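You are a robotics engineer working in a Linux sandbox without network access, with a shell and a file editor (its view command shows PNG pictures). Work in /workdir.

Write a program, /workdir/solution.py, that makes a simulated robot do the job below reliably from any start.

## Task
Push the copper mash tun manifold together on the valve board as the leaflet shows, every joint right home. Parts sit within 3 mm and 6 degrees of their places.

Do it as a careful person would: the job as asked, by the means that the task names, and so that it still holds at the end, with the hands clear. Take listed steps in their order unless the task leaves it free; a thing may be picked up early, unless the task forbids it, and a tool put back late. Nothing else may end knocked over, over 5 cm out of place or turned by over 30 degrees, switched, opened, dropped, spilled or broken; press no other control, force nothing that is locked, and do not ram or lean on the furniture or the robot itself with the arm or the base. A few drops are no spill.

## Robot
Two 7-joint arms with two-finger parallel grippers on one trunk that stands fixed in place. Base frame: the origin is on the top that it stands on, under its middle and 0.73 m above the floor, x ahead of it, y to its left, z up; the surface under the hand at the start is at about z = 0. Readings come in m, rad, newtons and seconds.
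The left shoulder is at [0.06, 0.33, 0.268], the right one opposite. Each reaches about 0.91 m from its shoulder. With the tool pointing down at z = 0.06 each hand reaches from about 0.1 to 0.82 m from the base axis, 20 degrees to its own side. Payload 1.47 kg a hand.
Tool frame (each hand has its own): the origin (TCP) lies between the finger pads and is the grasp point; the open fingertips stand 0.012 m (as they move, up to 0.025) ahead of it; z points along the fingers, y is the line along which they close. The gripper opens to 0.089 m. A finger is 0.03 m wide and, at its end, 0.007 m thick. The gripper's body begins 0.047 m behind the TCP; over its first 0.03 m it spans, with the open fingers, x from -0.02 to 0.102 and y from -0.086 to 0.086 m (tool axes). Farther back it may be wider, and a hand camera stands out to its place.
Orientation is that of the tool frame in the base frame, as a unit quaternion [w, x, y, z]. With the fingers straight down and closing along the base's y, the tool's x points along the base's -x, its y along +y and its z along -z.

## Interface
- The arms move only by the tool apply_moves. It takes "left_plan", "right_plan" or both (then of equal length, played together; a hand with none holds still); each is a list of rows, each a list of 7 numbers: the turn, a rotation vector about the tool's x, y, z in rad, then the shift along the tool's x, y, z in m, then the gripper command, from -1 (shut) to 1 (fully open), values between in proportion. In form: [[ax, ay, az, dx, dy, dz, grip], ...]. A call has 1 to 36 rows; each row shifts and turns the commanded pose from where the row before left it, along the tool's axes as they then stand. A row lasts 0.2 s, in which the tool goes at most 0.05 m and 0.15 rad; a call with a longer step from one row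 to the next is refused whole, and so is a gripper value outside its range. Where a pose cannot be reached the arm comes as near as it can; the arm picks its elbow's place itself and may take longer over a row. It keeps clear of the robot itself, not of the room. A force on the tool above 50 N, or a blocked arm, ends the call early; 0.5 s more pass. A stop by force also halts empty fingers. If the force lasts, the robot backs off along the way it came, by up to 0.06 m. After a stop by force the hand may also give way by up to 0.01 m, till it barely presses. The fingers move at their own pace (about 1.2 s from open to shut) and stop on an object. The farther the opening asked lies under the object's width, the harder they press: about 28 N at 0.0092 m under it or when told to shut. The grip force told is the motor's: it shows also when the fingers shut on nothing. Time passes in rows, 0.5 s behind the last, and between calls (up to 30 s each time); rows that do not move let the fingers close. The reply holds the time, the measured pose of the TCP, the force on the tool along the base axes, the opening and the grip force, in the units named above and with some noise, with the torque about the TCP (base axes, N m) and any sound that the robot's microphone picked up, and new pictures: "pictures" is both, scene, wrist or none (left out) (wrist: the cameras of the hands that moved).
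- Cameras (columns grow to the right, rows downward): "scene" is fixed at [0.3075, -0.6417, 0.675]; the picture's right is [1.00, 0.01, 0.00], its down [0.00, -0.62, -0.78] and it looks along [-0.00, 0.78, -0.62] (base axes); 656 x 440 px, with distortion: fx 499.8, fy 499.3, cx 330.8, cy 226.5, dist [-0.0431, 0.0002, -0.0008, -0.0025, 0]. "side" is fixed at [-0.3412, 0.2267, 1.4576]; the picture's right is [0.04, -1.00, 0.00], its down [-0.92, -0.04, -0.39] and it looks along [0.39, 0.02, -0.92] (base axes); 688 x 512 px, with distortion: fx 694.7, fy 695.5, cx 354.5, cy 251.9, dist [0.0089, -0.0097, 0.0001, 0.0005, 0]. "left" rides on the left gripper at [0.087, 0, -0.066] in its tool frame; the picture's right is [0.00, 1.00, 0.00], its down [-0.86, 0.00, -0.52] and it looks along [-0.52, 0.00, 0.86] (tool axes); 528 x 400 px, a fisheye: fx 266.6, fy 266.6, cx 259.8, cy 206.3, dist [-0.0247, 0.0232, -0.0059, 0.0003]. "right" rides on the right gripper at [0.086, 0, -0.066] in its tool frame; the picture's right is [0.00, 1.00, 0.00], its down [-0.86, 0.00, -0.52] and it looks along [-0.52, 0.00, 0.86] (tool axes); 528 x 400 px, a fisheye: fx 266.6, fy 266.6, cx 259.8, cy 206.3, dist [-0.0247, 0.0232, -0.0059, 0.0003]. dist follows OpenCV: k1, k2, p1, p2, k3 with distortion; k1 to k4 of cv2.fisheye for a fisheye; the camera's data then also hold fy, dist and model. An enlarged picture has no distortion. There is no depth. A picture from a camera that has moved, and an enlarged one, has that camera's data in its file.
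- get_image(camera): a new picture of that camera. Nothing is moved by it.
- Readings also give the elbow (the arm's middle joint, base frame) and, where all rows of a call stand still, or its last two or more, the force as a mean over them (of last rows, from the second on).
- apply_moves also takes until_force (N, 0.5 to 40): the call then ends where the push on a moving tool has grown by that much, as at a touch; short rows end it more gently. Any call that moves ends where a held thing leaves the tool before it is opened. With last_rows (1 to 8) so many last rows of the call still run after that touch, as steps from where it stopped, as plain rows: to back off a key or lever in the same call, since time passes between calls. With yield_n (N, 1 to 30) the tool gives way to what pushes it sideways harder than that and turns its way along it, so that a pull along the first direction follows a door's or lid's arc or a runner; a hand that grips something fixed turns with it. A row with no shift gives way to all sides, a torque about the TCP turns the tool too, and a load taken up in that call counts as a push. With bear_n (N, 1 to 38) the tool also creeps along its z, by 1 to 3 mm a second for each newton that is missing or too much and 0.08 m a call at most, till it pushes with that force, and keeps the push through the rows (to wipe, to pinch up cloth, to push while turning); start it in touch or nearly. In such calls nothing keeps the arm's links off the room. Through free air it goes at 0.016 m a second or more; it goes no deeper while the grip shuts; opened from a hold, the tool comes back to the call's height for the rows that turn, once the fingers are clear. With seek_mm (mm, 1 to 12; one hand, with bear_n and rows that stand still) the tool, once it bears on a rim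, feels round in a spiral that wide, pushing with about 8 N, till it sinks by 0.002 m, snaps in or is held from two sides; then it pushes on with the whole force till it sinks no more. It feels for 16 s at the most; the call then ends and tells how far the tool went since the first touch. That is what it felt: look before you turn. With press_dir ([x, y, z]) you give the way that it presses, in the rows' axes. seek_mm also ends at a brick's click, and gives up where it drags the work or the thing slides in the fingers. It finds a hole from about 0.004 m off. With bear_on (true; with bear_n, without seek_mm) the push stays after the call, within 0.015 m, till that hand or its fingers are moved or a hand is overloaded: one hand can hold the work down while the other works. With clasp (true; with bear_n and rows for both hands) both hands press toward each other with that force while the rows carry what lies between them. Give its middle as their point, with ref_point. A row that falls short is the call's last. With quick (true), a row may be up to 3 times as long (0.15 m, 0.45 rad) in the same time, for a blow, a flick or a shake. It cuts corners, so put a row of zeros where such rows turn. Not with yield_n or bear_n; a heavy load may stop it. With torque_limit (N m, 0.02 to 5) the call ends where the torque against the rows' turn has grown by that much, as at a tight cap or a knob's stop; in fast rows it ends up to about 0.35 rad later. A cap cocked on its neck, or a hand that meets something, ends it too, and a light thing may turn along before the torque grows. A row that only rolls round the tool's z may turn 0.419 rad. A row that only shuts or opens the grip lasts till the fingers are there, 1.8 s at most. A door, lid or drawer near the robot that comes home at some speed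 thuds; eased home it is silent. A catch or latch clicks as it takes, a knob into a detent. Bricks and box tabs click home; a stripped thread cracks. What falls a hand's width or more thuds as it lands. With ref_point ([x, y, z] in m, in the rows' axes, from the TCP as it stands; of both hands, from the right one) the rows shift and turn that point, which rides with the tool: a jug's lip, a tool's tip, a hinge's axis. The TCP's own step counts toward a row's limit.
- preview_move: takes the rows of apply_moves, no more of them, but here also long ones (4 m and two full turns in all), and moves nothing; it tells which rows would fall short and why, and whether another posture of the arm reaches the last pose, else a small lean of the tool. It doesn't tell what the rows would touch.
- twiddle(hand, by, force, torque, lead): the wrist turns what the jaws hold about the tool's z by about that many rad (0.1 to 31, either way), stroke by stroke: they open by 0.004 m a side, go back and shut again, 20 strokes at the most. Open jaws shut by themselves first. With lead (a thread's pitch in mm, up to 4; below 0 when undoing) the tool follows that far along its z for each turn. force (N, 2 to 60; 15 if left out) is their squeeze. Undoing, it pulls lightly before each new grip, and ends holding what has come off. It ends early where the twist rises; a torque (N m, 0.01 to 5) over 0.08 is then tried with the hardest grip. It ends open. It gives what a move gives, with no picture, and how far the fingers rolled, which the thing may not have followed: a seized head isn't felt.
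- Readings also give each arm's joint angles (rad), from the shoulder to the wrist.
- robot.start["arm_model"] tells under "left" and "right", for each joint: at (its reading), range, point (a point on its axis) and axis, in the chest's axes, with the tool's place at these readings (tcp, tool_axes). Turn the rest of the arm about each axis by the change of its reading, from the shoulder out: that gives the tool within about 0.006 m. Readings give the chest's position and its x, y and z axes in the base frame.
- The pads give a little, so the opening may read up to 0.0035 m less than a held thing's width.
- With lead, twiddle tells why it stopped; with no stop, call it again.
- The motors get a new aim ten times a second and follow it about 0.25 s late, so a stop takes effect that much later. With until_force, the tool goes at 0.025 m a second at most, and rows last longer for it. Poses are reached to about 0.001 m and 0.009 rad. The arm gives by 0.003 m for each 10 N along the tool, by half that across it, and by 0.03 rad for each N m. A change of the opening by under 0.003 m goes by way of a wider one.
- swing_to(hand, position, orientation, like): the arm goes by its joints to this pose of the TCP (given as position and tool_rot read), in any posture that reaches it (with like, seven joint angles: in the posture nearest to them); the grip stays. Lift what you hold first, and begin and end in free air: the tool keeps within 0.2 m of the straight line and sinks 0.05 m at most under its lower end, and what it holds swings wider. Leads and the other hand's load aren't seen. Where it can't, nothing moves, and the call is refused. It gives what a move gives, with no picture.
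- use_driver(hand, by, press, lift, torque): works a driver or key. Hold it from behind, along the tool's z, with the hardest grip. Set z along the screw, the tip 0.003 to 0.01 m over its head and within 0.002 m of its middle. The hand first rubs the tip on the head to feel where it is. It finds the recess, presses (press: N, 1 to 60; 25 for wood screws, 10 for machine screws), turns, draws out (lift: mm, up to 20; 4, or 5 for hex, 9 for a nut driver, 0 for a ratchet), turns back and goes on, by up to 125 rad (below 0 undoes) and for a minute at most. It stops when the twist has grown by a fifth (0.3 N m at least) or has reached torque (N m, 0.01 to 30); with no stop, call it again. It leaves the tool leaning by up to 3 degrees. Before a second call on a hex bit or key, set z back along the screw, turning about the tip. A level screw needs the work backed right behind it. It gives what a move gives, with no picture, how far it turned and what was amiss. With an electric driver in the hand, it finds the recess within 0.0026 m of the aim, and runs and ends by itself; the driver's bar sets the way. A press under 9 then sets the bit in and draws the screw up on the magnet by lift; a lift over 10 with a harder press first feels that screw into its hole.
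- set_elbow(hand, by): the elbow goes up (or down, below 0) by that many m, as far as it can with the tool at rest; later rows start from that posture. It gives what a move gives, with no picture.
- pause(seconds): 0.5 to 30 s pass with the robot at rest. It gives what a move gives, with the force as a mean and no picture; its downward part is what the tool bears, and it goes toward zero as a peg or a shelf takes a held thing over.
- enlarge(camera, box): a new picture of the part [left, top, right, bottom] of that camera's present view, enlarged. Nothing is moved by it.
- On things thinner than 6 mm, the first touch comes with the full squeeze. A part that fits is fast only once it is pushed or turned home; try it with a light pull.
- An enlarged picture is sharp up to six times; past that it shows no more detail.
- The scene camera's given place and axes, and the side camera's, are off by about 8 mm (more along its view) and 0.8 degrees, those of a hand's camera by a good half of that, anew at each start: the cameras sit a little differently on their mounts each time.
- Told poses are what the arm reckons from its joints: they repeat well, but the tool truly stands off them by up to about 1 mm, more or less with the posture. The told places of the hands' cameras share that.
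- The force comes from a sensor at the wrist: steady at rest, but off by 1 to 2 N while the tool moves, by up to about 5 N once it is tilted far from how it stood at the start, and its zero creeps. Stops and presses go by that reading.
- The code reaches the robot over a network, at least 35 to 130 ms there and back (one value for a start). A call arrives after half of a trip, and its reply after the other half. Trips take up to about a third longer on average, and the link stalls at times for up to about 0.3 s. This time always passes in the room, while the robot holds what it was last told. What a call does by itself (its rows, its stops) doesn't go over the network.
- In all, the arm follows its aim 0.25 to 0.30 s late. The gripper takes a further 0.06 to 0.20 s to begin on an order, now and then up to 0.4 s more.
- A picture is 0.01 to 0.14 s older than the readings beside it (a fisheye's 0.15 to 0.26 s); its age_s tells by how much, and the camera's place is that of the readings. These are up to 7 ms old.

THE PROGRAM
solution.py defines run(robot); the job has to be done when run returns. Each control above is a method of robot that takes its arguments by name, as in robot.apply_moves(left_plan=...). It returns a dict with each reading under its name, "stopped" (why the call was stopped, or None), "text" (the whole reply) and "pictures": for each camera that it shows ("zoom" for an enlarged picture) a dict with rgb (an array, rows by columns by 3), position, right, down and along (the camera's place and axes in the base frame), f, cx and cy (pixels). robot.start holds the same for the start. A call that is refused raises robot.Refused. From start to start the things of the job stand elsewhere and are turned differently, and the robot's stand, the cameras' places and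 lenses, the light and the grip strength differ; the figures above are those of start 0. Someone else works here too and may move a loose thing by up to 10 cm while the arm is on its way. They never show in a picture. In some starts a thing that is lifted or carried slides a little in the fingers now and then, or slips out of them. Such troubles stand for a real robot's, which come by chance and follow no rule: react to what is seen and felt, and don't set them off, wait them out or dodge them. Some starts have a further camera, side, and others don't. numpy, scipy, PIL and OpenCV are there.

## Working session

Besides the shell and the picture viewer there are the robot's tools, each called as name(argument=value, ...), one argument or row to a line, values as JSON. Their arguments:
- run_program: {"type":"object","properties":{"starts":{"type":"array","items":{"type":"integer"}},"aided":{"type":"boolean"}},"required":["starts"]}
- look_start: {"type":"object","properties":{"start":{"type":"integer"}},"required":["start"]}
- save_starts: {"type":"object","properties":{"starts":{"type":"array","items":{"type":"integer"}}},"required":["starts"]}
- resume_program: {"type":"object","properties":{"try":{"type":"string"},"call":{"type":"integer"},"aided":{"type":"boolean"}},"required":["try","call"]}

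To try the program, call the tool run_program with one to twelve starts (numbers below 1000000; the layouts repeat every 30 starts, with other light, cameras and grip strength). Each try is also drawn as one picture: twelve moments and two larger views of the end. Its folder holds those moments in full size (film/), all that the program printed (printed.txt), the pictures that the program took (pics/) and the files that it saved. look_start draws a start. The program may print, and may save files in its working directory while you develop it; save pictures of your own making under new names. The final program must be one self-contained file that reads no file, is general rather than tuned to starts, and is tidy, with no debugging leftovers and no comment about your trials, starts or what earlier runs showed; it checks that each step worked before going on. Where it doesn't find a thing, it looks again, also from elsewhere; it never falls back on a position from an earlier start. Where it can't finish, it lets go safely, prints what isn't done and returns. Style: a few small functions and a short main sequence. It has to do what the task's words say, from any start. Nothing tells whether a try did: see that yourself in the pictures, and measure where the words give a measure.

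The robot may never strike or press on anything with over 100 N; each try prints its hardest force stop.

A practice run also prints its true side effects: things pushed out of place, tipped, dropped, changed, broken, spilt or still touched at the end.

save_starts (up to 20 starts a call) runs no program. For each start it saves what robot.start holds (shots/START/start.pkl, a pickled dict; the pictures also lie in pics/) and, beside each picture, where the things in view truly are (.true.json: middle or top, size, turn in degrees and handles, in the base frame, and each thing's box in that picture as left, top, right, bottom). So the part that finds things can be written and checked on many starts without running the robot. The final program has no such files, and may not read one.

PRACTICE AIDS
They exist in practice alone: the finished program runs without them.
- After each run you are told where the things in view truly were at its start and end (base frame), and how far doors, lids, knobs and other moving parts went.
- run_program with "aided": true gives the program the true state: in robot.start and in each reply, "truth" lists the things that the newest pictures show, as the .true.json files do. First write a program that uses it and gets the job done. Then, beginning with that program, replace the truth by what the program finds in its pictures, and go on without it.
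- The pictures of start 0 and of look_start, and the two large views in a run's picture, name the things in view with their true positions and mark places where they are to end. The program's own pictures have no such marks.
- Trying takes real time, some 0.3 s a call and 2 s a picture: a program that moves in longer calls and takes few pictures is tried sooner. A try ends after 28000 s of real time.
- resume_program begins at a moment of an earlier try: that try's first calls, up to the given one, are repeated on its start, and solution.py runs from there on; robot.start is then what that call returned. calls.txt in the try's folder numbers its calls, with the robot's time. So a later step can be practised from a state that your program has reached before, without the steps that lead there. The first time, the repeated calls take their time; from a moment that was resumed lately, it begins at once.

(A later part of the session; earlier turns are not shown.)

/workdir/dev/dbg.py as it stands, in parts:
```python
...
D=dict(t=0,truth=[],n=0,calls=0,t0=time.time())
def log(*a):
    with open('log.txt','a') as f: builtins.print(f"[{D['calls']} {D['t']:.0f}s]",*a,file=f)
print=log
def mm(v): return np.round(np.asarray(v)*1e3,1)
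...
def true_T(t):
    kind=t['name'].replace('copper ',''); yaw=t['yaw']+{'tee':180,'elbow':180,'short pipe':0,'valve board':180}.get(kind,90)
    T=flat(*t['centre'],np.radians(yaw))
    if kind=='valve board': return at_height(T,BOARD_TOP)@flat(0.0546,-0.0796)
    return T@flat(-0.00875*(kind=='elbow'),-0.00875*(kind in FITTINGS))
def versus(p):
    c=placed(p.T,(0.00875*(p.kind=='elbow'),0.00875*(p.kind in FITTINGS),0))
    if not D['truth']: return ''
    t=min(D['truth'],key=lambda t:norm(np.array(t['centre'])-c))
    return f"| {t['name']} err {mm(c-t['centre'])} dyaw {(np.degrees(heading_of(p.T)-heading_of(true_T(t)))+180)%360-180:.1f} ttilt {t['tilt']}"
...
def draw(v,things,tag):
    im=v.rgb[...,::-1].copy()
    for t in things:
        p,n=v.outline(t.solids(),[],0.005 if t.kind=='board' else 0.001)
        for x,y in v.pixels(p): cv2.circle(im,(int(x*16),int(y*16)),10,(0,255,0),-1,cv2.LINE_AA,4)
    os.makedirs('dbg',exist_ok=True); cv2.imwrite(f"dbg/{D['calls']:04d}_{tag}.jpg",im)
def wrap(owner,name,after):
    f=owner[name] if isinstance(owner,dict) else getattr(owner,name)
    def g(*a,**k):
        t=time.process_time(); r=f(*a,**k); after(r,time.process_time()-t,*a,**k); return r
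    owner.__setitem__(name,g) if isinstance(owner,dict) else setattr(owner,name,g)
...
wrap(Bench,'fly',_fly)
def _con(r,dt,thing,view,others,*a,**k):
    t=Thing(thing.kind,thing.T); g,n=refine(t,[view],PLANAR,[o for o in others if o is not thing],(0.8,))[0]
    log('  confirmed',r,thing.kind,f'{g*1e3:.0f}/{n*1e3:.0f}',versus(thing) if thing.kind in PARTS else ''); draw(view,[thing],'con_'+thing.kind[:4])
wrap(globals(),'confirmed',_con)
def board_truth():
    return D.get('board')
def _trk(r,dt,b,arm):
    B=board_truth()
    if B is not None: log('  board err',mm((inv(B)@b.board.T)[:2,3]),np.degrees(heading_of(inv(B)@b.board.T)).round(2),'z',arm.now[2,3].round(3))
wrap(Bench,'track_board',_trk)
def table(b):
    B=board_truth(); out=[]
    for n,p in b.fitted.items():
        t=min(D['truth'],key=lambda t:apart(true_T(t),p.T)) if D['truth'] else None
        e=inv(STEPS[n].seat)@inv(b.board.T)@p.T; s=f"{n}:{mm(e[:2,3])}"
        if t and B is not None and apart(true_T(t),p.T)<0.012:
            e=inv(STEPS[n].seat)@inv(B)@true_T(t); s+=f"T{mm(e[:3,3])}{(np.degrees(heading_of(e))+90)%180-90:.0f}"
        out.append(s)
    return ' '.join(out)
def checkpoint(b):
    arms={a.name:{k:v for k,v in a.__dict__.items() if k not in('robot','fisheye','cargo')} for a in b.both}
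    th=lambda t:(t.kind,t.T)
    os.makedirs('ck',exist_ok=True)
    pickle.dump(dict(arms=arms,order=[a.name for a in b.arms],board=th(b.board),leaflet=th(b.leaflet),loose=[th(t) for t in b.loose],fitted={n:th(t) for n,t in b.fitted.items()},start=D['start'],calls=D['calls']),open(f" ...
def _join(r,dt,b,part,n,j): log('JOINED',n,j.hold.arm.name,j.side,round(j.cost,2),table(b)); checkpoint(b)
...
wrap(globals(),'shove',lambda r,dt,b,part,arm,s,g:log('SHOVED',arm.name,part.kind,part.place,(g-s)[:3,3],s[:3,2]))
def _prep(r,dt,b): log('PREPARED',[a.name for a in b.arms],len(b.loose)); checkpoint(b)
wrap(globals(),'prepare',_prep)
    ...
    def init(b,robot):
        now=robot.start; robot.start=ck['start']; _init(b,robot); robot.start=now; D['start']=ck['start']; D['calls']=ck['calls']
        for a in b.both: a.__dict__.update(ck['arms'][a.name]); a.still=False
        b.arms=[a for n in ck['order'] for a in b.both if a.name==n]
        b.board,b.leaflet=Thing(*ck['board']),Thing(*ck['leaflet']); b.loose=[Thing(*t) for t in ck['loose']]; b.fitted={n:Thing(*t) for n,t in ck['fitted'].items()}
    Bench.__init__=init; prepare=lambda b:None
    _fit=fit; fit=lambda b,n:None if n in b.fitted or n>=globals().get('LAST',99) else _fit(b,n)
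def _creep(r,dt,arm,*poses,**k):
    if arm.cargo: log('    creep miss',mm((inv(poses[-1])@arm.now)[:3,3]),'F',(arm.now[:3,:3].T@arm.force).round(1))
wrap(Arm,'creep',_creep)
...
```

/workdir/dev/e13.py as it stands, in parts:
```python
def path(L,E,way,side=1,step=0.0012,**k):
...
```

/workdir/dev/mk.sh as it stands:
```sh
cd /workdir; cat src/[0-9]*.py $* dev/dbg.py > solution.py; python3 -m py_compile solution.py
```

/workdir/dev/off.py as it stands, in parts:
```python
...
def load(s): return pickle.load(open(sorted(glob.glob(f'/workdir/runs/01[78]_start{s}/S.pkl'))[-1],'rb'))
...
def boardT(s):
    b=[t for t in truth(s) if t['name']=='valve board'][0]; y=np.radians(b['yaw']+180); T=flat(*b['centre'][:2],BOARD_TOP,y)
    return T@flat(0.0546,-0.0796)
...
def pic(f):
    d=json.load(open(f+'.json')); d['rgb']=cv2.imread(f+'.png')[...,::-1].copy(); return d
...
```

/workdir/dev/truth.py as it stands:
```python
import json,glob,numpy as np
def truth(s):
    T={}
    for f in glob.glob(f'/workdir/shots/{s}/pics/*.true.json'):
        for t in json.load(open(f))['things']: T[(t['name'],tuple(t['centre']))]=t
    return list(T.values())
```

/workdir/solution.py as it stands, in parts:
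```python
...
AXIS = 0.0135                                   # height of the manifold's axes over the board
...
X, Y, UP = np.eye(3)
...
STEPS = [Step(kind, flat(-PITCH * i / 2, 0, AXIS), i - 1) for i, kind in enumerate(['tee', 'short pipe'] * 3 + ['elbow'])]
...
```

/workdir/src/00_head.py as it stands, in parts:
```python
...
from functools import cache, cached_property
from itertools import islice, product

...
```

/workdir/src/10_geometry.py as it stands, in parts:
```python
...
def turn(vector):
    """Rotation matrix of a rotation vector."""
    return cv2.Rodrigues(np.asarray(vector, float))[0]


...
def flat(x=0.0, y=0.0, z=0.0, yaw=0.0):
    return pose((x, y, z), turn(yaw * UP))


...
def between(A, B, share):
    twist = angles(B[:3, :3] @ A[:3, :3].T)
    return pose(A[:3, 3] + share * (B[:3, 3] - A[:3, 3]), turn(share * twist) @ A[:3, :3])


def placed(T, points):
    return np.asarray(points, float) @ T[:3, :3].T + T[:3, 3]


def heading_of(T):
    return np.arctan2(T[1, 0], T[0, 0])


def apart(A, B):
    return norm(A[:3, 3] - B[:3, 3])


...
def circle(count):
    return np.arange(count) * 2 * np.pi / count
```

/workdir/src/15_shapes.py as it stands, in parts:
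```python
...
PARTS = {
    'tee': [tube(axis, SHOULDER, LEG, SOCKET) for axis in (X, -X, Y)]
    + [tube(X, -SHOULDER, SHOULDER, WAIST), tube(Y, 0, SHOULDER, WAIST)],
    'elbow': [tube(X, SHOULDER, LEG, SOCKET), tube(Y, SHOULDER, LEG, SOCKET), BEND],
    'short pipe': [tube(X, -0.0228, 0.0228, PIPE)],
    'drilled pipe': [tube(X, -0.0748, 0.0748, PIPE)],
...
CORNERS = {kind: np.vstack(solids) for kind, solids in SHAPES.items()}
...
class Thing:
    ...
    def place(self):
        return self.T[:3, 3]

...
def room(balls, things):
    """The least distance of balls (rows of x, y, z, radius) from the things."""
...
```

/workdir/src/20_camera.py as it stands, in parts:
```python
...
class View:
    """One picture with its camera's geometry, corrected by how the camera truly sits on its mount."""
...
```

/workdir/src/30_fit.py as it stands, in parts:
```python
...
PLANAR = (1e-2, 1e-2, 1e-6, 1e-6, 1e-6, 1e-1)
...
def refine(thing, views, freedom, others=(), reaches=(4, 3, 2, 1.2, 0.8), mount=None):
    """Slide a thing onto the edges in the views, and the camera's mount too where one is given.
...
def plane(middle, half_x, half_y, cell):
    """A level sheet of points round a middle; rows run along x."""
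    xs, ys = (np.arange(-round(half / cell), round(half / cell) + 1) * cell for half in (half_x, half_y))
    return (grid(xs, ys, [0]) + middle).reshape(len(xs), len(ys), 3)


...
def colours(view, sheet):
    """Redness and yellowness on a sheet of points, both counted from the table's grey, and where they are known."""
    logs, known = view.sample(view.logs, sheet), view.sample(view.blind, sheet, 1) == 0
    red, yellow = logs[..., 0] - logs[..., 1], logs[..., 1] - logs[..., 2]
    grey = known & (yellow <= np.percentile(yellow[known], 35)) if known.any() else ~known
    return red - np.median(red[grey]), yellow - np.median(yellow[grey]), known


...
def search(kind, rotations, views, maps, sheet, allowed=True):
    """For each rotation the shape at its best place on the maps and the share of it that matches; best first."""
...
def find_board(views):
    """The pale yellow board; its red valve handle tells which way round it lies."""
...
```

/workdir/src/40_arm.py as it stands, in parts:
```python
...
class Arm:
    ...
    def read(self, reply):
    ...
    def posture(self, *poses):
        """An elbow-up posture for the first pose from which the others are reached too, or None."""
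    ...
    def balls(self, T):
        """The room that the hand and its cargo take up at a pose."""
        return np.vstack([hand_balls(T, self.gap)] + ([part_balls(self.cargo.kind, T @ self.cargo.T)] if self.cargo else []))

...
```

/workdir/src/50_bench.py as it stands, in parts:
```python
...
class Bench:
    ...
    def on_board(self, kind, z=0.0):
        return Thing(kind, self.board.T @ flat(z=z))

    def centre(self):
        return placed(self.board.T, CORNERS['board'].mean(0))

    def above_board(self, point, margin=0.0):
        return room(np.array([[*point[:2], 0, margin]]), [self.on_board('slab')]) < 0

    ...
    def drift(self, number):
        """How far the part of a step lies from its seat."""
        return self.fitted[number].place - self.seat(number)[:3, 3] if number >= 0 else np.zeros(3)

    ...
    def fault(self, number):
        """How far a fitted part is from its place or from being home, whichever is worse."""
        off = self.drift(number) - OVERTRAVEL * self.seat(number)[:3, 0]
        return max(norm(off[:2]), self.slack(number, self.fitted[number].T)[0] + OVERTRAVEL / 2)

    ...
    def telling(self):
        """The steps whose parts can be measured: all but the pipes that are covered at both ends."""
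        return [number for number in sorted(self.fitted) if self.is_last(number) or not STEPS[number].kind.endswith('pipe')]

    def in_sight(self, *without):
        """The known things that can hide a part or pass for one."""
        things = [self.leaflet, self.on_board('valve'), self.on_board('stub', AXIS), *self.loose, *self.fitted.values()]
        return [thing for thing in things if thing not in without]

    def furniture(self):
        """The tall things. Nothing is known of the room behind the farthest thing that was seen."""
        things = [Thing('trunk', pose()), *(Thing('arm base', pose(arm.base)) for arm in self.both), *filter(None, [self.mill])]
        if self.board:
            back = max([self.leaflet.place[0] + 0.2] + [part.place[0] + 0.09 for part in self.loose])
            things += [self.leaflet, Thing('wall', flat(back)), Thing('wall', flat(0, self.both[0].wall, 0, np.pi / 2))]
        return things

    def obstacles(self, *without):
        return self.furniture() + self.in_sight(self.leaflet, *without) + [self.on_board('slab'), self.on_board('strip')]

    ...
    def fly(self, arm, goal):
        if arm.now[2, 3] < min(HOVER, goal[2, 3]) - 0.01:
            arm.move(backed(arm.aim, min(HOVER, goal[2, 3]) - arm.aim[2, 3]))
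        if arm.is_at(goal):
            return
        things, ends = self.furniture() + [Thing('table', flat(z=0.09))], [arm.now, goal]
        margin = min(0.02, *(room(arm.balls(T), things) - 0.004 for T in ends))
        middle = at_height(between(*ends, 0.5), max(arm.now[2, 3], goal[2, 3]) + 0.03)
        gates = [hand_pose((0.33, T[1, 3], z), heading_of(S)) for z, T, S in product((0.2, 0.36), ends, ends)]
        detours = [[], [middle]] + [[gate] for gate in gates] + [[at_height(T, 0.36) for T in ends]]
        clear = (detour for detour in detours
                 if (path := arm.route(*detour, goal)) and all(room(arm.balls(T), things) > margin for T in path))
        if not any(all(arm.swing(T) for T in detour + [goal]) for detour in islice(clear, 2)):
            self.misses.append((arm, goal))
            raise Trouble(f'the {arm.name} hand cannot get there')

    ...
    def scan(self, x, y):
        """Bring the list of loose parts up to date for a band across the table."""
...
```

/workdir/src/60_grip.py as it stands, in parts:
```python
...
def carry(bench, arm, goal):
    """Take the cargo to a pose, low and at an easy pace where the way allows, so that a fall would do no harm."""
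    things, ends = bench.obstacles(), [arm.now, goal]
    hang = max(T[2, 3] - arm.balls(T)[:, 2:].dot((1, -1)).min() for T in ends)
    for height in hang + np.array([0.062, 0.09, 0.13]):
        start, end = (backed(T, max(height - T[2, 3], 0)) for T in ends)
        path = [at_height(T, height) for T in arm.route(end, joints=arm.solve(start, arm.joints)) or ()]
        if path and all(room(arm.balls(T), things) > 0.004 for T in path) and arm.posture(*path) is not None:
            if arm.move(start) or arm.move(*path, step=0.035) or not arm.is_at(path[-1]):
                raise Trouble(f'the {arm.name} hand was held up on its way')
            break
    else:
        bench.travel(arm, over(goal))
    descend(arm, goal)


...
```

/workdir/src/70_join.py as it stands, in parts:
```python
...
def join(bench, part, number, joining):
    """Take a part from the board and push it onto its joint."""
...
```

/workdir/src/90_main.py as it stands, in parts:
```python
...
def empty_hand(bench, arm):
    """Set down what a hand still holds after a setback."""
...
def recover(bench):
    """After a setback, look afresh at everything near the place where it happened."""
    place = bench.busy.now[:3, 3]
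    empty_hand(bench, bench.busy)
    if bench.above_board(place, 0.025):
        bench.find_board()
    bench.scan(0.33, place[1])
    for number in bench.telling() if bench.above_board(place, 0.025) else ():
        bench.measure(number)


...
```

```bash
cd /workdir && cat > dev/ed.py <<'E'
def sub(f,a,b,n=1):
    s=open(f).read(); assert s.count(a)>=1,(f,a); assert n!=1 or s.count(a)==1,(f,a,s.count(a)); open(f,'w').write(s.replace(a,b))
def cut(f,start,end,new):
    s=open(f).read(); i=s.index(start); j=s.index(end,i+1) if end else len(s); open(f,'w').write(s[:i]+new+s[j:])
HEAD,GEO,SHP,CAM,FIT,ARM,BEN,GRP,JOI,MAIN=['src/'+n+'.py' for n in '00_head 10_geometry 15_shapes 20_camera 30_fit 40_arm 50_bench 60_grip 70_join 90_main'.split()]
DBG='dev/dbg.py'
E
python3 - <<'E'
exec(open('dev/ed.py').read())
sub(BEN,"""        things = [self.leaflet, self.on_board('valve'), self.on_board('stub', AXIS), *self.loose, *self.fitted.values()]
        return [thing for thing in things if thing not in without]
""","""        things = [self.leaflet, self.mill, self.on_board('valve'), self.on_board('stub', AXIS), *self.loose, *self.fitted.values()]
        return [thing for thing in things if thing and thing not in without]
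""")
sub(BEN,", *filter(None, [self.mill])]","]")
sub(BEN,"""            things += [self.leaflet, Thing('wall', flat(back)), Thing('wall', flat(0, self.both[0].wall, 0, np.pi / 2))]
        return things
""","""            things += [Thing('wall', flat(back)), Thing('wall', flat(0, self.both[0].wall, 0, np.pi / 2))]
        return things + [thing for thing in (self.leaflet, self.mill) if thing]
""")
sub(BEN,"self.in_sight(self.leaflet, *without)","self.in_sight(self.leaflet, self.mill, *without)")
sub(BEN,"Thing('table', flat(z=0.09))","Thing('table', flat(z=0.1))")
sub(GRP,"""        if path and all(room(arm.balls(T), things) > 0.004 for T in path) and arm.posture(*path) is not None:
""","""        sweep = (between(*pair, share) for pair in pairwise([start] + path) for share in (0.25, 0.5, 0.75, 1))
        if path and all(room(arm.balls(T), things) > 0.004 for T in sweep) and arm.posture(*path) is not None:
""")
sub(HEAD,"import islice, product","import islice, pairwise, product")
sub(MAIN,"""    place = bench.busy.now[:3, 3]
    empty_hand(bench, bench.busy)
    if bench.above_board(place, 0.025):
        bench.find_board()
    bench.scan(0.33, place[1])
    for number in bench.telling() if bench.above_board(place, 0.025) else ():
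""","""    place = bench.busy.now[:3, 3]
    at_board = bench.above_board(place, 0.025)
    empty_hand(bench, bench.busy)
    if at_board:
        bench.find_board()
    bench.scan(0.33, place[1])
    for number in bench.telling() if at_board else ():
""")
# ---- debug wrapper
cut(DBG,"def _con(","def board_truth",'''def _con(r,dt,thing,view,others,*a,**k):
    t=Thing(thing.kind,thing.T); g,n=refine(t,[view],PLANAR,[o for o in others if o is not thing],(0.8,))[0]
    log('  confirmed',r,thing.kind,f'{g*1e3:.0f}/{n*1e3:.0f} {dt:.1f}s',versus(thing) if thing.kind in PARTS else '')
    if not r or g<0.7*n: draw(view,[thing],'con_'+thing.kind[:4])
wrap(globals(),'confirmed',_con)
''')
cut(DBG,"def _trk(","def table(","")
cut(DBG,"def table(","def checkpoint",'''def table(b):
    B=board_truth(); out=[]
    if B is not None: B=flat(*placed(B,(-0.0546,0.0796,0)),heading_of(b.board.T))@flat(0.0546,-0.0796)
    for n,p in sorted(b.fitted.items()):
        if n not in b.telling(): continue
        t=min(D['truth'],key=lambda t:apart(true_T(t),p.T)) if D['truth'] else None
        s=f"{n}:{mm(b.drift(n)@b.board.T[:3,:2])}"
        if t and B is not None and apart(true_T(t),p.T)<0.012:
            s+=f"T{mm((inv(B)@true_T(t)-STEPS[n].seat)[:2,3])}"
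        out.append(s)
    return ' '.join(out).replace('[ ','[').replace('  ',' ')
''')
sub(DBG,"leaflet=th(b.leaflet),","leaflet=th(b.leaflet),mill=b.mill and th(b.mill),")
sub(DBG,"b.loose=[Thing(*t) for t in ck['loose']];","b.mill=ck.get('mill') and Thing(*ck['mill']); b.loose=[Thing(*t) for t in ck['loose']];")
sub(DBG,"""    _fit=fit; fit=lambda b,n:None if n in b.fitted or n>=globals().get('LAST',99) else _fit(b,n)
""","")
sub(DBG,"log('PREPARED',[a.name for a in b.arms],len(b.loose))","log('PREPARED',[a.name for a in b.arms],len(b.loose),'mill',b.mill and (b.mill.place-b.centre()).round(3))")
sub(DBG,"def _creep(","""def _pr(r,dt,b,n,tol):
    if r: log('ADJUSTED',n,'fault',mm(b.fault(n)),table(b)); checkpoint(b)
wrap(globals(),'put_right',_pr)
wrap(Bench,'measure',lambda r,dt,b,n:log('  measured',n,mm(b.drift(n)@b.board.T[:3,:2]),'fault',mm(b.fault(n)),b.busy.name))
def _car(r,dt,b,arm,goal):
    q=arm.posture(arm.now)
    log(f'  carried {dt:.1f}s','' if q is None or np.abs(q-arm.joints).max()<0.3 else f'posture differs {q.round(2)} {arm.joints.round(2)}')
wrap(globals(),'carry',_car)
def _asm(r,dt,b):
    log('FINISHED',table(b))
    B=board_truth()
    if B is not None:
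        B=flat(*placed(B,(-0.0546,0.0796,0)),heading_of(b.board.T))@flat(0.0546,-0.0796); b.busy.robot.get_image(camera='scene')
        E=[(min(apart(true_T(t),B@s.seat) for t in D['truth'] if t['name'].endswith(s.kind))) for s in STEPS]
        log('TRUE errors',mm(E),'worst',mm(max(E)))
wrap(globals(),'assemble',_asm)
def _creep(""")
sub(DBG,"if arm.cargo: log('    creep miss'","if arm.cargo and k.get('until_force'): log('    creep miss'")
E
sh dev/mk.sh && python3 - <<'E'
exec(open('/workdir/dev/off.py').read())
for s in (0,6,8,9):
    c=placed(boardT(s),CORNERS['board'].mean(0))
    for f in sorted(glob.glob(f'runs/024_start{s}/pics/*t.json'),key=lambda f:int(os.path.basename(f).split('_')[0]))[:60]:
        d=json.load(open(f))
        if 'position' in d and abs(d['position'][2]-0.4)<0.003:
            v=View(pic(f[:-5]),np.zeros(6),[]); t=time.time()
            sheet = plane((0.33, v.eye[1], 0.045), 0.25, 0.25, 0.003)
            red, _, known = colours(v, sheet)
            wood = (np.where(red > 0.2, 1, -1) * known).astype(np.float32)
            match, mill = search('mill', [turn(yaw * UP) for yaw in circle(60)[:30]], [v], [wood], sheet)[0]
            print(s,(v.eye[1]-c[1]).round(2),round(match,2),(mill.place-c).round(3),round(np.degrees(heading_of(mill.T))),round(time.time()-t,2))
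E
```

```text
0 0.5 0.93 [0.038 0.357 0.029] 0 0.08
0 0.3 0.94 [0.038 0.322 0.029] 0 0.08
0 0.1 0.53 [-0.031  0.293  0.029] 90 0.08
0 -0.1 0.5 [ 0.026 -0.293  0.029] 90 0.09
0 -0.3 0.93 [ 0.026 -0.339  0.029] 90 0.09
0 -0.5 1.15 [ 0.014 -0.581  0.029] 0 0.08
6 -0.5 1.17 [ 0.038 -0.581  0.029] 0 0.08
6 -0.3 0.95 [-0.001 -0.311  0.029] 90 0.08
6 -0.1 0.52 [-0.001 -0.292  0.029] 90 0.08
6 0.1 0.49 [-0.01   0.292  0.029] 90 0.08
6 0.3 0.9 [0.047 0.35  0.029] 90 0.08
6 0.5 0.86 [0.05  0.371 0.029] 90 0.08
6 -0.5 1.17 [ 0.038 -0.577  0.029] 0 0.08
6 -0.3 0.95 [-0.013 -0.324  0.029] 0 0.08
6 -0.1 0.53 [ 0.05  -0.292  0.029] 90 0.08
6 0.1 0.49 [-0.01   0.292  0.029] 90 0.08
6 0.3 0.9 [0.047 0.351 0.029] 90 0.09
6 0.5 0.84 [0.05  0.371 0.029] 90 0.08
6 -0.5 1.17 [ 0.038 -0.577  0.029] 0 0.08
6 -0.3 0.95 [-0.013 -0.324  0.029] 0 0.09
6 -0.1 0.53 [ 0.053 -0.292  0.029] 90 0.09
6 0.1 0.49 [-0.007  0.292  0.029] 90 0.09
6 0.3 0.9 [0.044 0.354 0.029] 90 0.08
6 0.5 0.86 [0.05  0.371 0.029] 90 0.09
8 -0.5 1.05 [-0.004 -0.566  0.029] 0 0.09
8 -0.3 0.97 [ 0.023 -0.309  0.029] 0 0.09
8 -0.1 0.58 [ 0.011 -0.277  0.029] 90 0.09
8 0.1 0.49 [-0.034  0.304  0.029] 90 0.08
8 0.3 0.95 [0.014 0.327 0.029] 90 0.09
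8 0.5 0.96 [-0.046  0.385  0.029] 90 0.08
8 -0.16 0.91 [-0.04  -0.283  0.029] 90 0.09
9 0.5 0.94 [-0.022  0.354  0.029] 90 0.08
9 0.3 0.93 [0.041 0.312 0.029] 0 0.09
9 0.1 0.86 [-0.019  0.291  0.029] 90 0.09
9 -0.1 0.56 [-0.019 -0.281  0.029] 90 0.09
9 -0.3 0.92 [ 0.026 -0.342  0.029] 90 0.08
9 -0.5 1.1 [ 0.02  -0.59   0.029] 0 0.08
9 0.5 0.9 [0.029 0.355 0.029] 90 0.08
9 0.3 0.93 [0.041 0.312 0.029] 0 0.09
9 0.1 0.67 [0.035 0.291 0.029] 90 0.09
9 -0.1 0.56 [ 0.026 -0.284  0.029] 90 0.08
9 -0.3 0.95 [ 0.026 -0.343  0.029] 90 0.08
9 -0.5 1.12 [ 0.02  -0.59   0.029] 0 0.09
```

```bash
cd /workdir && wc -l src/*.py dev/*.py && cat src/00*.py src/1*.py src/2*.py
```

```text
    29 src/00_head.py
    78 src/10_geometry.py
   133 src/15_shapes.py
    94 src/20_camera.py
   207 src/30_fit.py
   178 src/40_arm.py
   239 src/50_bench.py
   234 src/60_grip.py
   114 src/70_join.py
   111 src/90_main.py
    36 dev/ba.py
    43 dev/c1.py
   124 dev/dbg.py
    33 dev/e1.py
    26 dev/e10.py
    31 dev/e11.py
     9 dev/e12.py
    19 dev/e13.py
    32 dev/e14.py
    30 dev/e2.py
    19 dev/e3.py
     9 dev/e4.py
    17 dev/e5.py
    19 dev/e6.py
    21 dev/e7.py
    19 dev/e8.py
    55 dev/e9.py
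     6 dev/ed.py
    28 dev/geo.py
    35 dev/kin.py
    52 dev/lib0.py
    57 dev/lib1.py
    10 dev/m1.py
    21 dev/m2.py
    14 dev/mont.py
    31 dev/off.py
    30 dev/p1.py
    14 dev/t1.py
    16 dev/t10.py
    18 dev/t11.py
     8 dev/t12.py
    12 dev/t13.py
    33 dev/t14.py
    29 dev/t15.py
    12 dev/t2.py
    14 dev/t3.py
    14 dev/t4.py
    14 dev/t5.py
    13 dev/t6.py
    29 dev/t7.py
    27 dev/t8.py
    20 dev/t9.py
     6 dev/truth.py
  2522 total
"""Assemble the copper mash tun manifold on its valve board, in the leaflet's order.

The hand cameras find the board and the parts by fitting their shapes to edges. Each part is first
laid flat on the board, gripped afresh, measured against its joint and pushed home. At the end the
whole manifold is measured, and whatever is off its place is put right.
"""
from collections import namedtuple
from contextlib import suppress
from functools import cache, cached_property
from itertools import islice, pairwise, product

import cv2
import numpy as np
from numpy.linalg import inv, norm
from scipy.spatial import ConvexHull
from scipy.spatial.transform import Rotation

PIPE, SOCKET, WAIST = 0.011, 0.0133, 0.0124     # outer radii
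SHOULDER, LEG = 0.014, 0.0308                   # from a fitting's middle to its sockets and their mouths
DEPTH = 0.0161                                  # of a joint that is home
AXIS = 0.0135                                   # height of the manifold's axes over the board
PITCH = 0.075                                   # between two branches
OVERTRAVEL = 0.0008                             # a part is pushed so far past its seat
BOARD_TOP = 0.0175
FULL_OPENING = 0.089
HOVER = 0.155                                   # height of the TCP between two places
ELBOW_ROOM = 0.75                               # from the board's middle to the wall on its left
X, Y, UP = np.eye(3)


# ---------------------------------------------------------------- geometry

def turn(vector):
    """Rotation matrix of a rotation vector."""
    return cv2.Rodrigues(np.asarray(vector, float))[0]


def angles(rotation):
    """Rotation vector of a rotation matrix."""
    return Rotation.from_matrix(rotation).as_rotvec()


def pose(place=(0, 0, 0), rotation=np.eye(3)):
    T = np.eye(4)
    T[:3, :3], T[:3, 3] = rotation, place
    return T


def flat(x=0.0, y=0.0, z=0.0, yaw=0.0):
    return pose((x, y, z), turn(yaw * UP))


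def hand_pose(place, heading, lean=0.0):
    """Fingers down, closing level, camera toward the heading; a positive lean lifts the camera."""
    return pose(place, turn(heading * UP) @ turn(np.pi * X) @ turn(lean * Y))


def shifted(T, by):
    return pose(T[:3, 3] + by, T[:3, :3])


def at_height(T, z):
    return shifted(T, (z - T[2, 3]) * UP)


def backed(T, rise):
    """A hand's pose drawn back along its fingers, or more steeply where they lean far, till it is so much higher."""
    aside = T[:2, 2] / T[2, 2]
    return shifted(T, rise * np.r_[aside / max(1, norm(aside) / 0.62), 1])


def over(T):
    return backed(T, HOVER - T[2, 3])


def between(A, B, share):
    twist = angles(B[:3, :3] @ A[:3, :3].T)
    return pose(A[:3, 3] + share * (B[:3, 3] - A[:3, 3]), turn(share * twist) @ A[:3, :3])


def placed(T, points):
    return np.asarray(points, float) @ T[:3, :3].T + T[:3, 3]


def heading_of(T):
    return np.arctan2(T[1, 0], T[0, 0])


def apart(A, B):
    return norm(A[:3, 3] - B[:3, 3])


def angle_between(A, B):
    return norm(angles(A[:3, :3].T @ B[:3, :3]))


def unit(vectors):
    return vectors / (norm(vectors, axis=-1, keepdims=True) + 1e-12)


def grid(*ranges):
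    return np.stack(np.meshgrid(*ranges, indexing='ij'), -1).reshape(-1, len(ranges)).astype(float)


def circle(count):
    return np.arange(count) * 2 * np.pi / count


# ---------------------------------------------------------------- shapes
# A shape is a list of convex solids, each given by its corner points. A part's x axis points
# toward the joint that it is pushed onto; the board's points along the main line to the valve.

def ring(middle, axis, radius):
    side, around = unit(np.cross(axis, UP + 1e-6 * Y)), circle(24)[:, None]
    return middle + radius * (np.cos(around) * side + np.sin(around) * np.cross(side, axis))


def tube(axis, start, end, radius):
    return np.vstack([ring(at * axis, axis, radius) for at in (start, end)])


BEND = np.vstack([ring(SHOULDER * (1 - np.array([np.sin(a), np.cos(a), 1])), np.cos(a) * X - np.sin(a) * Y, WAIST)
                  for a in circle(24)[:7]])
PARTS = {
    'tee': [tube(axis, SHOULDER, LEG, SOCKET) for axis in (X, -X, Y)]
    + [tube(X, -SHOULDER, SHOULDER, WAIST), tube(Y, 0, SHOULDER, WAIST)],
    'elbow': [tube(X, SHOULDER, LEG, SOCKET), tube(Y, SHOULDER, LEG, SOCKET), BEND],
    'short pipe': [tube(X, -0.0228, 0.0228, PIPE)],
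    'drilled pipe': [tube(X, -0.0748, 0.0748, PIPE)],
    'stop end': [tube(X, -0.007, 0.0108, SOCKET), tube(X, -0.0108, -0.007, WAIST)],
}
FITTINGS = ('tee', 'elbow')
SHEET_TOP = np.array([0.15, 0, 0.26])
SHAPES = {
    **PARTS,
    'board': [grid((-0.249, 0.1398), (-0.0318, 0.191), (-0.0011, -0.001))],
    'slab': [grid((-0.249, 0.1398), (-0.0318, 0.191), (-0.1, 0))],
    'strip': [grid((-0.246, 0.021), (0.1017, 0.1138), (-0.01, 0.0025))],
    'stub': [tube(X, LEG - DEPTH, 0.047, PIPE)],
    'valve': [grid((0.052, 0.137), (-0.025, 0.025), (0, 0.033)), tube(X, 0.043, 0.052, 0.016) + AXIS * UP,
              grid((0.073, 0.094), (-0.013, 0.067), (0.03, 0.04))],
    'leaflet': [np.vstack([grid((0, 0.17), (-0.212, 0.212), (0,)), grid((0, 0.02), (-0.212, 0.212), (0,)) + SHEET_TOP])],
    'mill': [grid((-0.075, 0.075), (side * 0.042, side * 0.0855), (-0.045, 0)) for side in (1, -1)]
    + [grid((side * 0.0215, side * 0.075), (-0.042, 0.042), (-0.045, 0)) for side in (1, -1)]
    + [tube(UP, 0, 0.073, 0.006) + foot for foot in grid((-0.055, 0.055), (-0.055, 0.055), (0,))],
    'arm base': [tube(UP, 0, 0.008, 0.063), tube(UP, 0.19, 0.33, 0.09),
                 np.vstack([tube(UP, 0, 0.2, 0.056) + ahead * X for ahead in (0, 0.017)])],
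    'trunk': [tube(UP, 0, 0.09, 0.052), grid((-0.2, 0.01), (-0.04, 0.04), (0, 0.8))],
    'table': [grid((-2, 2), (-2, 2), (-1, 0))],
    'wall': [grid((0, 1), (-2, 2), (0, 2))],
}
FACES = {kind: [np.unique(ConvexHull(solid).equations.round(6), axis=0) for solid in solids]
         for kind, solids in SHAPES.items()}
CORNERS = {kind: np.vstack(solids) for kind, solids in SHAPES.items()}
RADIUS = {kind: CORNERS[kind][:, 2].max() for kind in PARTS}
SPAN = {kind: norm(corners, axis=1).max() for kind, corners in CORNERS.items()}


class Thing:
    def __init__(self, kind, T):
        self.kind, self.T = kind, T

    @property
    def place(self):
        return self.T[:3, 3]

    @property
    def tilt(self):
        """How far a part is from lying flat."""
        return np.arccos(min(abs(self.T[2, 2]), 1)) if self.kind in FITTINGS else np.arcsin(min(abs(self.T[2, 0]), 1))

    def lies(self):
        """Its pose and, for a pipe, the one with the ends exchanged."""
        return [self.T, self.T @ flat(yaw=np.pi)] if self.kind.endswith('pipe') else [self.T]

    def solids(self):
        return [placed(self.T, solid) for solid in SHAPES[self.kind]]

    def right_side_up(self):
        """Of the poses that a part's symmetry makes alike, take the one whose z points upward."""
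        x, y, z = self.T[:3, :3].T
        if self.kind not in FITTINGS:
            y = unit(np.cross(UP + 1e-6 * Y, x))
        elif z[2] < 0:
            x, y = (-x, y) if self.kind == 'tee' else (y, x)
        self.T = pose(self.place, np.column_stack([x, y, np.cross(x, y)]))


def nose(kind):
    return CORNERS[kind][:, 0].max()


def solids_of(things):
    return [solid for thing in things for solid in thing.solids()]


def room(balls, things):
    """The least distance of balls (rows of x, y, z, radius) from the things."""
    least = 0.03
    for thing in things:
        local = (balls[:, :3] - thing.place) @ thing.T[:3, :3]
        near = norm(local, axis=1) - balls[:, 3] < SPAN[thing.kind] + least
        for faces in FACES[thing.kind] if near.any() else ():
            least = min(least, np.min((local[near] @ faces[:, :3].T + faces[:, 3]).max(1) - balls[near, 3]))
    return least


def fingertip(opening):
    """How far the fingertips stand ahead of the TCP."""
    return 0.025 - 0.013 * (max(opening - 0.018, 0) / 0.071) ** 2


def hand_solids(opening):
    """Fingers, knuckles and body in the tool's frame, as they hide things from the hand's camera."""
    y, z = opening / 2, fingertip(opening)
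    finger = np.vstack([grid((-0.015, 0.015), (y, y + 0.007), (z,)),
                        grid((-0.015, 0.015), (y, y + 0.013), (z - 0.015, z - 0.05))])
    knuckle = np.vstack([grid((-0.014, 0.014), (y - 0.004, y + 0.02), (z - 0.045,)),
                         grid((-0.01, 0.01), (0.02, y + 0.042), (-0.055, -0.075)),
                         grid((-0.01, 0.01), (0.02, 0.055), (-0.105,))])
    body = np.vstack([grid((-0.021, 0.021), (-0.05, 0.05), (-0.062,)), grid((-0.036, 0.036), (-0.05, 0.05), (-0.11,))])
    return [finger, finger * (1, -1, 1), knuckle, knuckle * (1, -1, 1), body]


def hand_balls(T, opening):
    """Balls that fill the fingers, the gripper, its camera and the wrist at a pose."""
    y, z, across = opening / 2, fingertip(opening), np.linspace(-0.015, 0.015, 7)
    side = np.vstack([grid(across, (y, y + 0.007), (z, z - 0.005, z - 0.01, z - 0.015), (0,)),
                      grid(across, (y, y + 0.013), (z - 0.02, z - 0.03, z - 0.04), (0,)),
                      (0, y + 0.008, z - 0.055, 0.016), (0, y + 0.026, -0.065, 0.017), (0, 0.03, -0.095, 0.028)])
    balls = np.vstack([side, side * (1, -1, 1, 1), (0.087, 0, -0.066, 0.02), (0.06, 0, -0.09, 0.018),
                       (-0.03, 0, -0.105, 0.027), grid((0,), (0,), (-0.11, -0.15, -0.2, -0.25), (0.046,))])
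    return np.column_stack([placed(T, balls[:, :3]), balls[:, 3]])


def part_balls(kind, T):
    corners = np.vstack([CORNERS[kind][::3], [solid.mean(0) for solid in SHAPES[kind]]])
    points = placed(T, np.vstack([corners * (share, 1, 1) for share in (1, 0.75, 0.5, 0.25, 0)]))
    return np.column_stack([points, np.zeros(len(points))])

# ---------------------------------------------------------------- pictures

class View:
    """One picture with its camera's geometry, corrected by how the camera truly sits on its mount."""

    def __init__(self, picture, mount, hand=()):
        axes = np.column_stack([picture['right'], picture['down'], picture['along']])
        self.told = pose(picture['position'], Rotation.from_matrix(axes).as_matrix())
        self.rgb, self.focal, self.hand = picture['rgb'], picture['f'], list(hand)
        self.middle = np.array([picture['cx'], picture['cy']]) - 0.5       # told from the first pixel's corner
        self.bend = np.r_[picture['dist'][::-1], 1] if picture.get('model') == 'fisheye' else None
        self.correct(mount)

    def correct(self, mount):
        T = self.told @ pose(mount[:3], turn(mount[3:]))
        self.eye, self.axes = T[:3, 3], T[:3, :3]

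    def pixels(self, points):
        seen = (points - self.eye) @ self.axes
        if self.bend is None:
            return self.middle + self.focal * seen[..., :2] / np.maximum(seen[..., 2:], 1e-3)
        angle = np.arctan2(norm(seen[..., :2], axis=-1, keepdims=True), seen[..., 2:])
        return self.middle + self.focal * unit(seen[..., :2]) * angle * np.polyval(self.bend, angle ** 2)

    def sample(self, image, points, outside=0):
        """The image's values at a 2-D array of points in space."""
        return cv2.remap(image, self.pixels(points).astype(np.float32), None, cv2.INTER_LINEAR,
                         borderValue=(outside,) * 4)

    @cached_property
    def logs(self):
        return np.log(np.maximum(cv2.GaussianBlur(self.rgb.astype(np.float32), (0, 0), 0.9) - 10, 4))

    @cached_property
    def redness(self):
        """log(red / green): highest on copper, middling on wood, lowest on the table; blind to shadows."""
        return self.logs[..., 0] - self.logs[..., 1]

    @cached_property
    def brightness(self):
        return cv2.GaussianBlur(self.rgb.astype(np.float32) @ np.float32([0.3, 0.59, 0.11]), (0, 0), 0.6)

    @cached_property
    def blind(self):
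        """Mask of the pixels that tell nothing: the hand's own fingers and the picture's rim."""
        dark = cv2.dilate((self.rgb.max(2) < 4).astype(np.uint8), np.ones((15, 15), np.uint8))
        fingers = cv2.dilate(self.cover(self.hand), np.ones((7, 7), np.uint8))
        return np.pad((fingers | dark * (self.bend is not None))[4:-4, 4:-4], 4, constant_values=1)

    def cover(self, solids):
        """Mask of the pixels that the solids cover."""
        mask = np.zeros(self.rgb.shape[:2], np.uint8)
        for solid in solids:
            hull = cv2.convexHull(np.clip(16 * self.pixels(solid), -1e5, 1e5).astype(np.int32))
            cv2.fillConvexPoly(mask, hull, 1, shift=4)
        return mask

    def outline(self, solids, others, spacing):
        """Points on the silhouette of the solids that no solid hides, with their outward image normals."""
        points, normals = [], []
        for solid in solids:
            corners = solid[cv2.convexHull(self.pixels(solid).astype(np.float32), returnPoints=False).ravel()]
            sides = np.roll(corners, -1, 0) - corners
            ends = np.cumsum(norm(sides, axis=1))
            along = np.arange(spacing / 2, ends[-1], spacing)
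            side = np.searchsorted(ends, along)
            points.append(corners[side] + sides[side] + unit(sides[side]) * (along - ends[side])[:, None])
            tangent = self.pixels(points[-1] + 1e-4 * unit(sides[side])) - self.pixels(points[-1])
            normals.append(unit(tangent)[:, ::-1] * (1, -1))
        points, normals = np.vstack(points), np.vstack(normals)
        x, y = np.round(self.pixels(points) + 2.5 * normals).astype(int).T
        hidden = self.cover(solids + others) | self.blind
        free = hidden[np.clip(y, 0, len(hidden) - 1), np.clip(x, 0, hidden.shape[1] - 1)] == 0
        return points[free], normals[free]

    def edges(self, points, normals, reach, copper):
        """Across each outline point the likeliest edge: its pixel and how clear it is, from 0 to 1.

        Colour tells the edge of copper from that of a shadow, but only brightness is sharp.
        """
        count = int(max(2, reach * self.focal / norm(points.mean(0) - self.eye))) + 4
        offsets = np.arange(-count, count + 1.0)
        spots = (self.pixels(points)[:, None] + normals[:, None] * offsets[:, None]).astype(np.float32)
        light, red = (cv2.remap(image, spots, None, cv2.INTER_LINEAR, borderMode=cv2.BORDER_REPLICATE)
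                      for image in (self.brightness, self.redness))
        dimming = (light[:, 2:-4] - light[:, 4:-2]) / (light[:, :-6] + light[:, 6:] + 20)
        paling = np.clip((red[:, :-6] - red[:, 6:] - 0.03) / 0.1, 0, None)
        score = np.tanh(0.6 * paling) * (abs(dimming) + 0.012) if copper else dimming
        near = 1 - 0.5 * (offsets[4:-4] / offsets[-4]) ** 2
        rows, best = np.arange(len(score)), np.argmax(np.cbrt(score[:, 1:-1]) * near, 1) + 1
        before, top, after = (score[rows, best + i] for i in (-1, 0, 1))
        fine = np.clip(0.5 * (after - before) / np.maximum(2 * top - before - after, 1e-6), -1, 1)
        return spots[rows, best + 3] + normals * fine[:, None], np.clip(paling[rows, best] if copper else top / 0.06, 0, 1)
```

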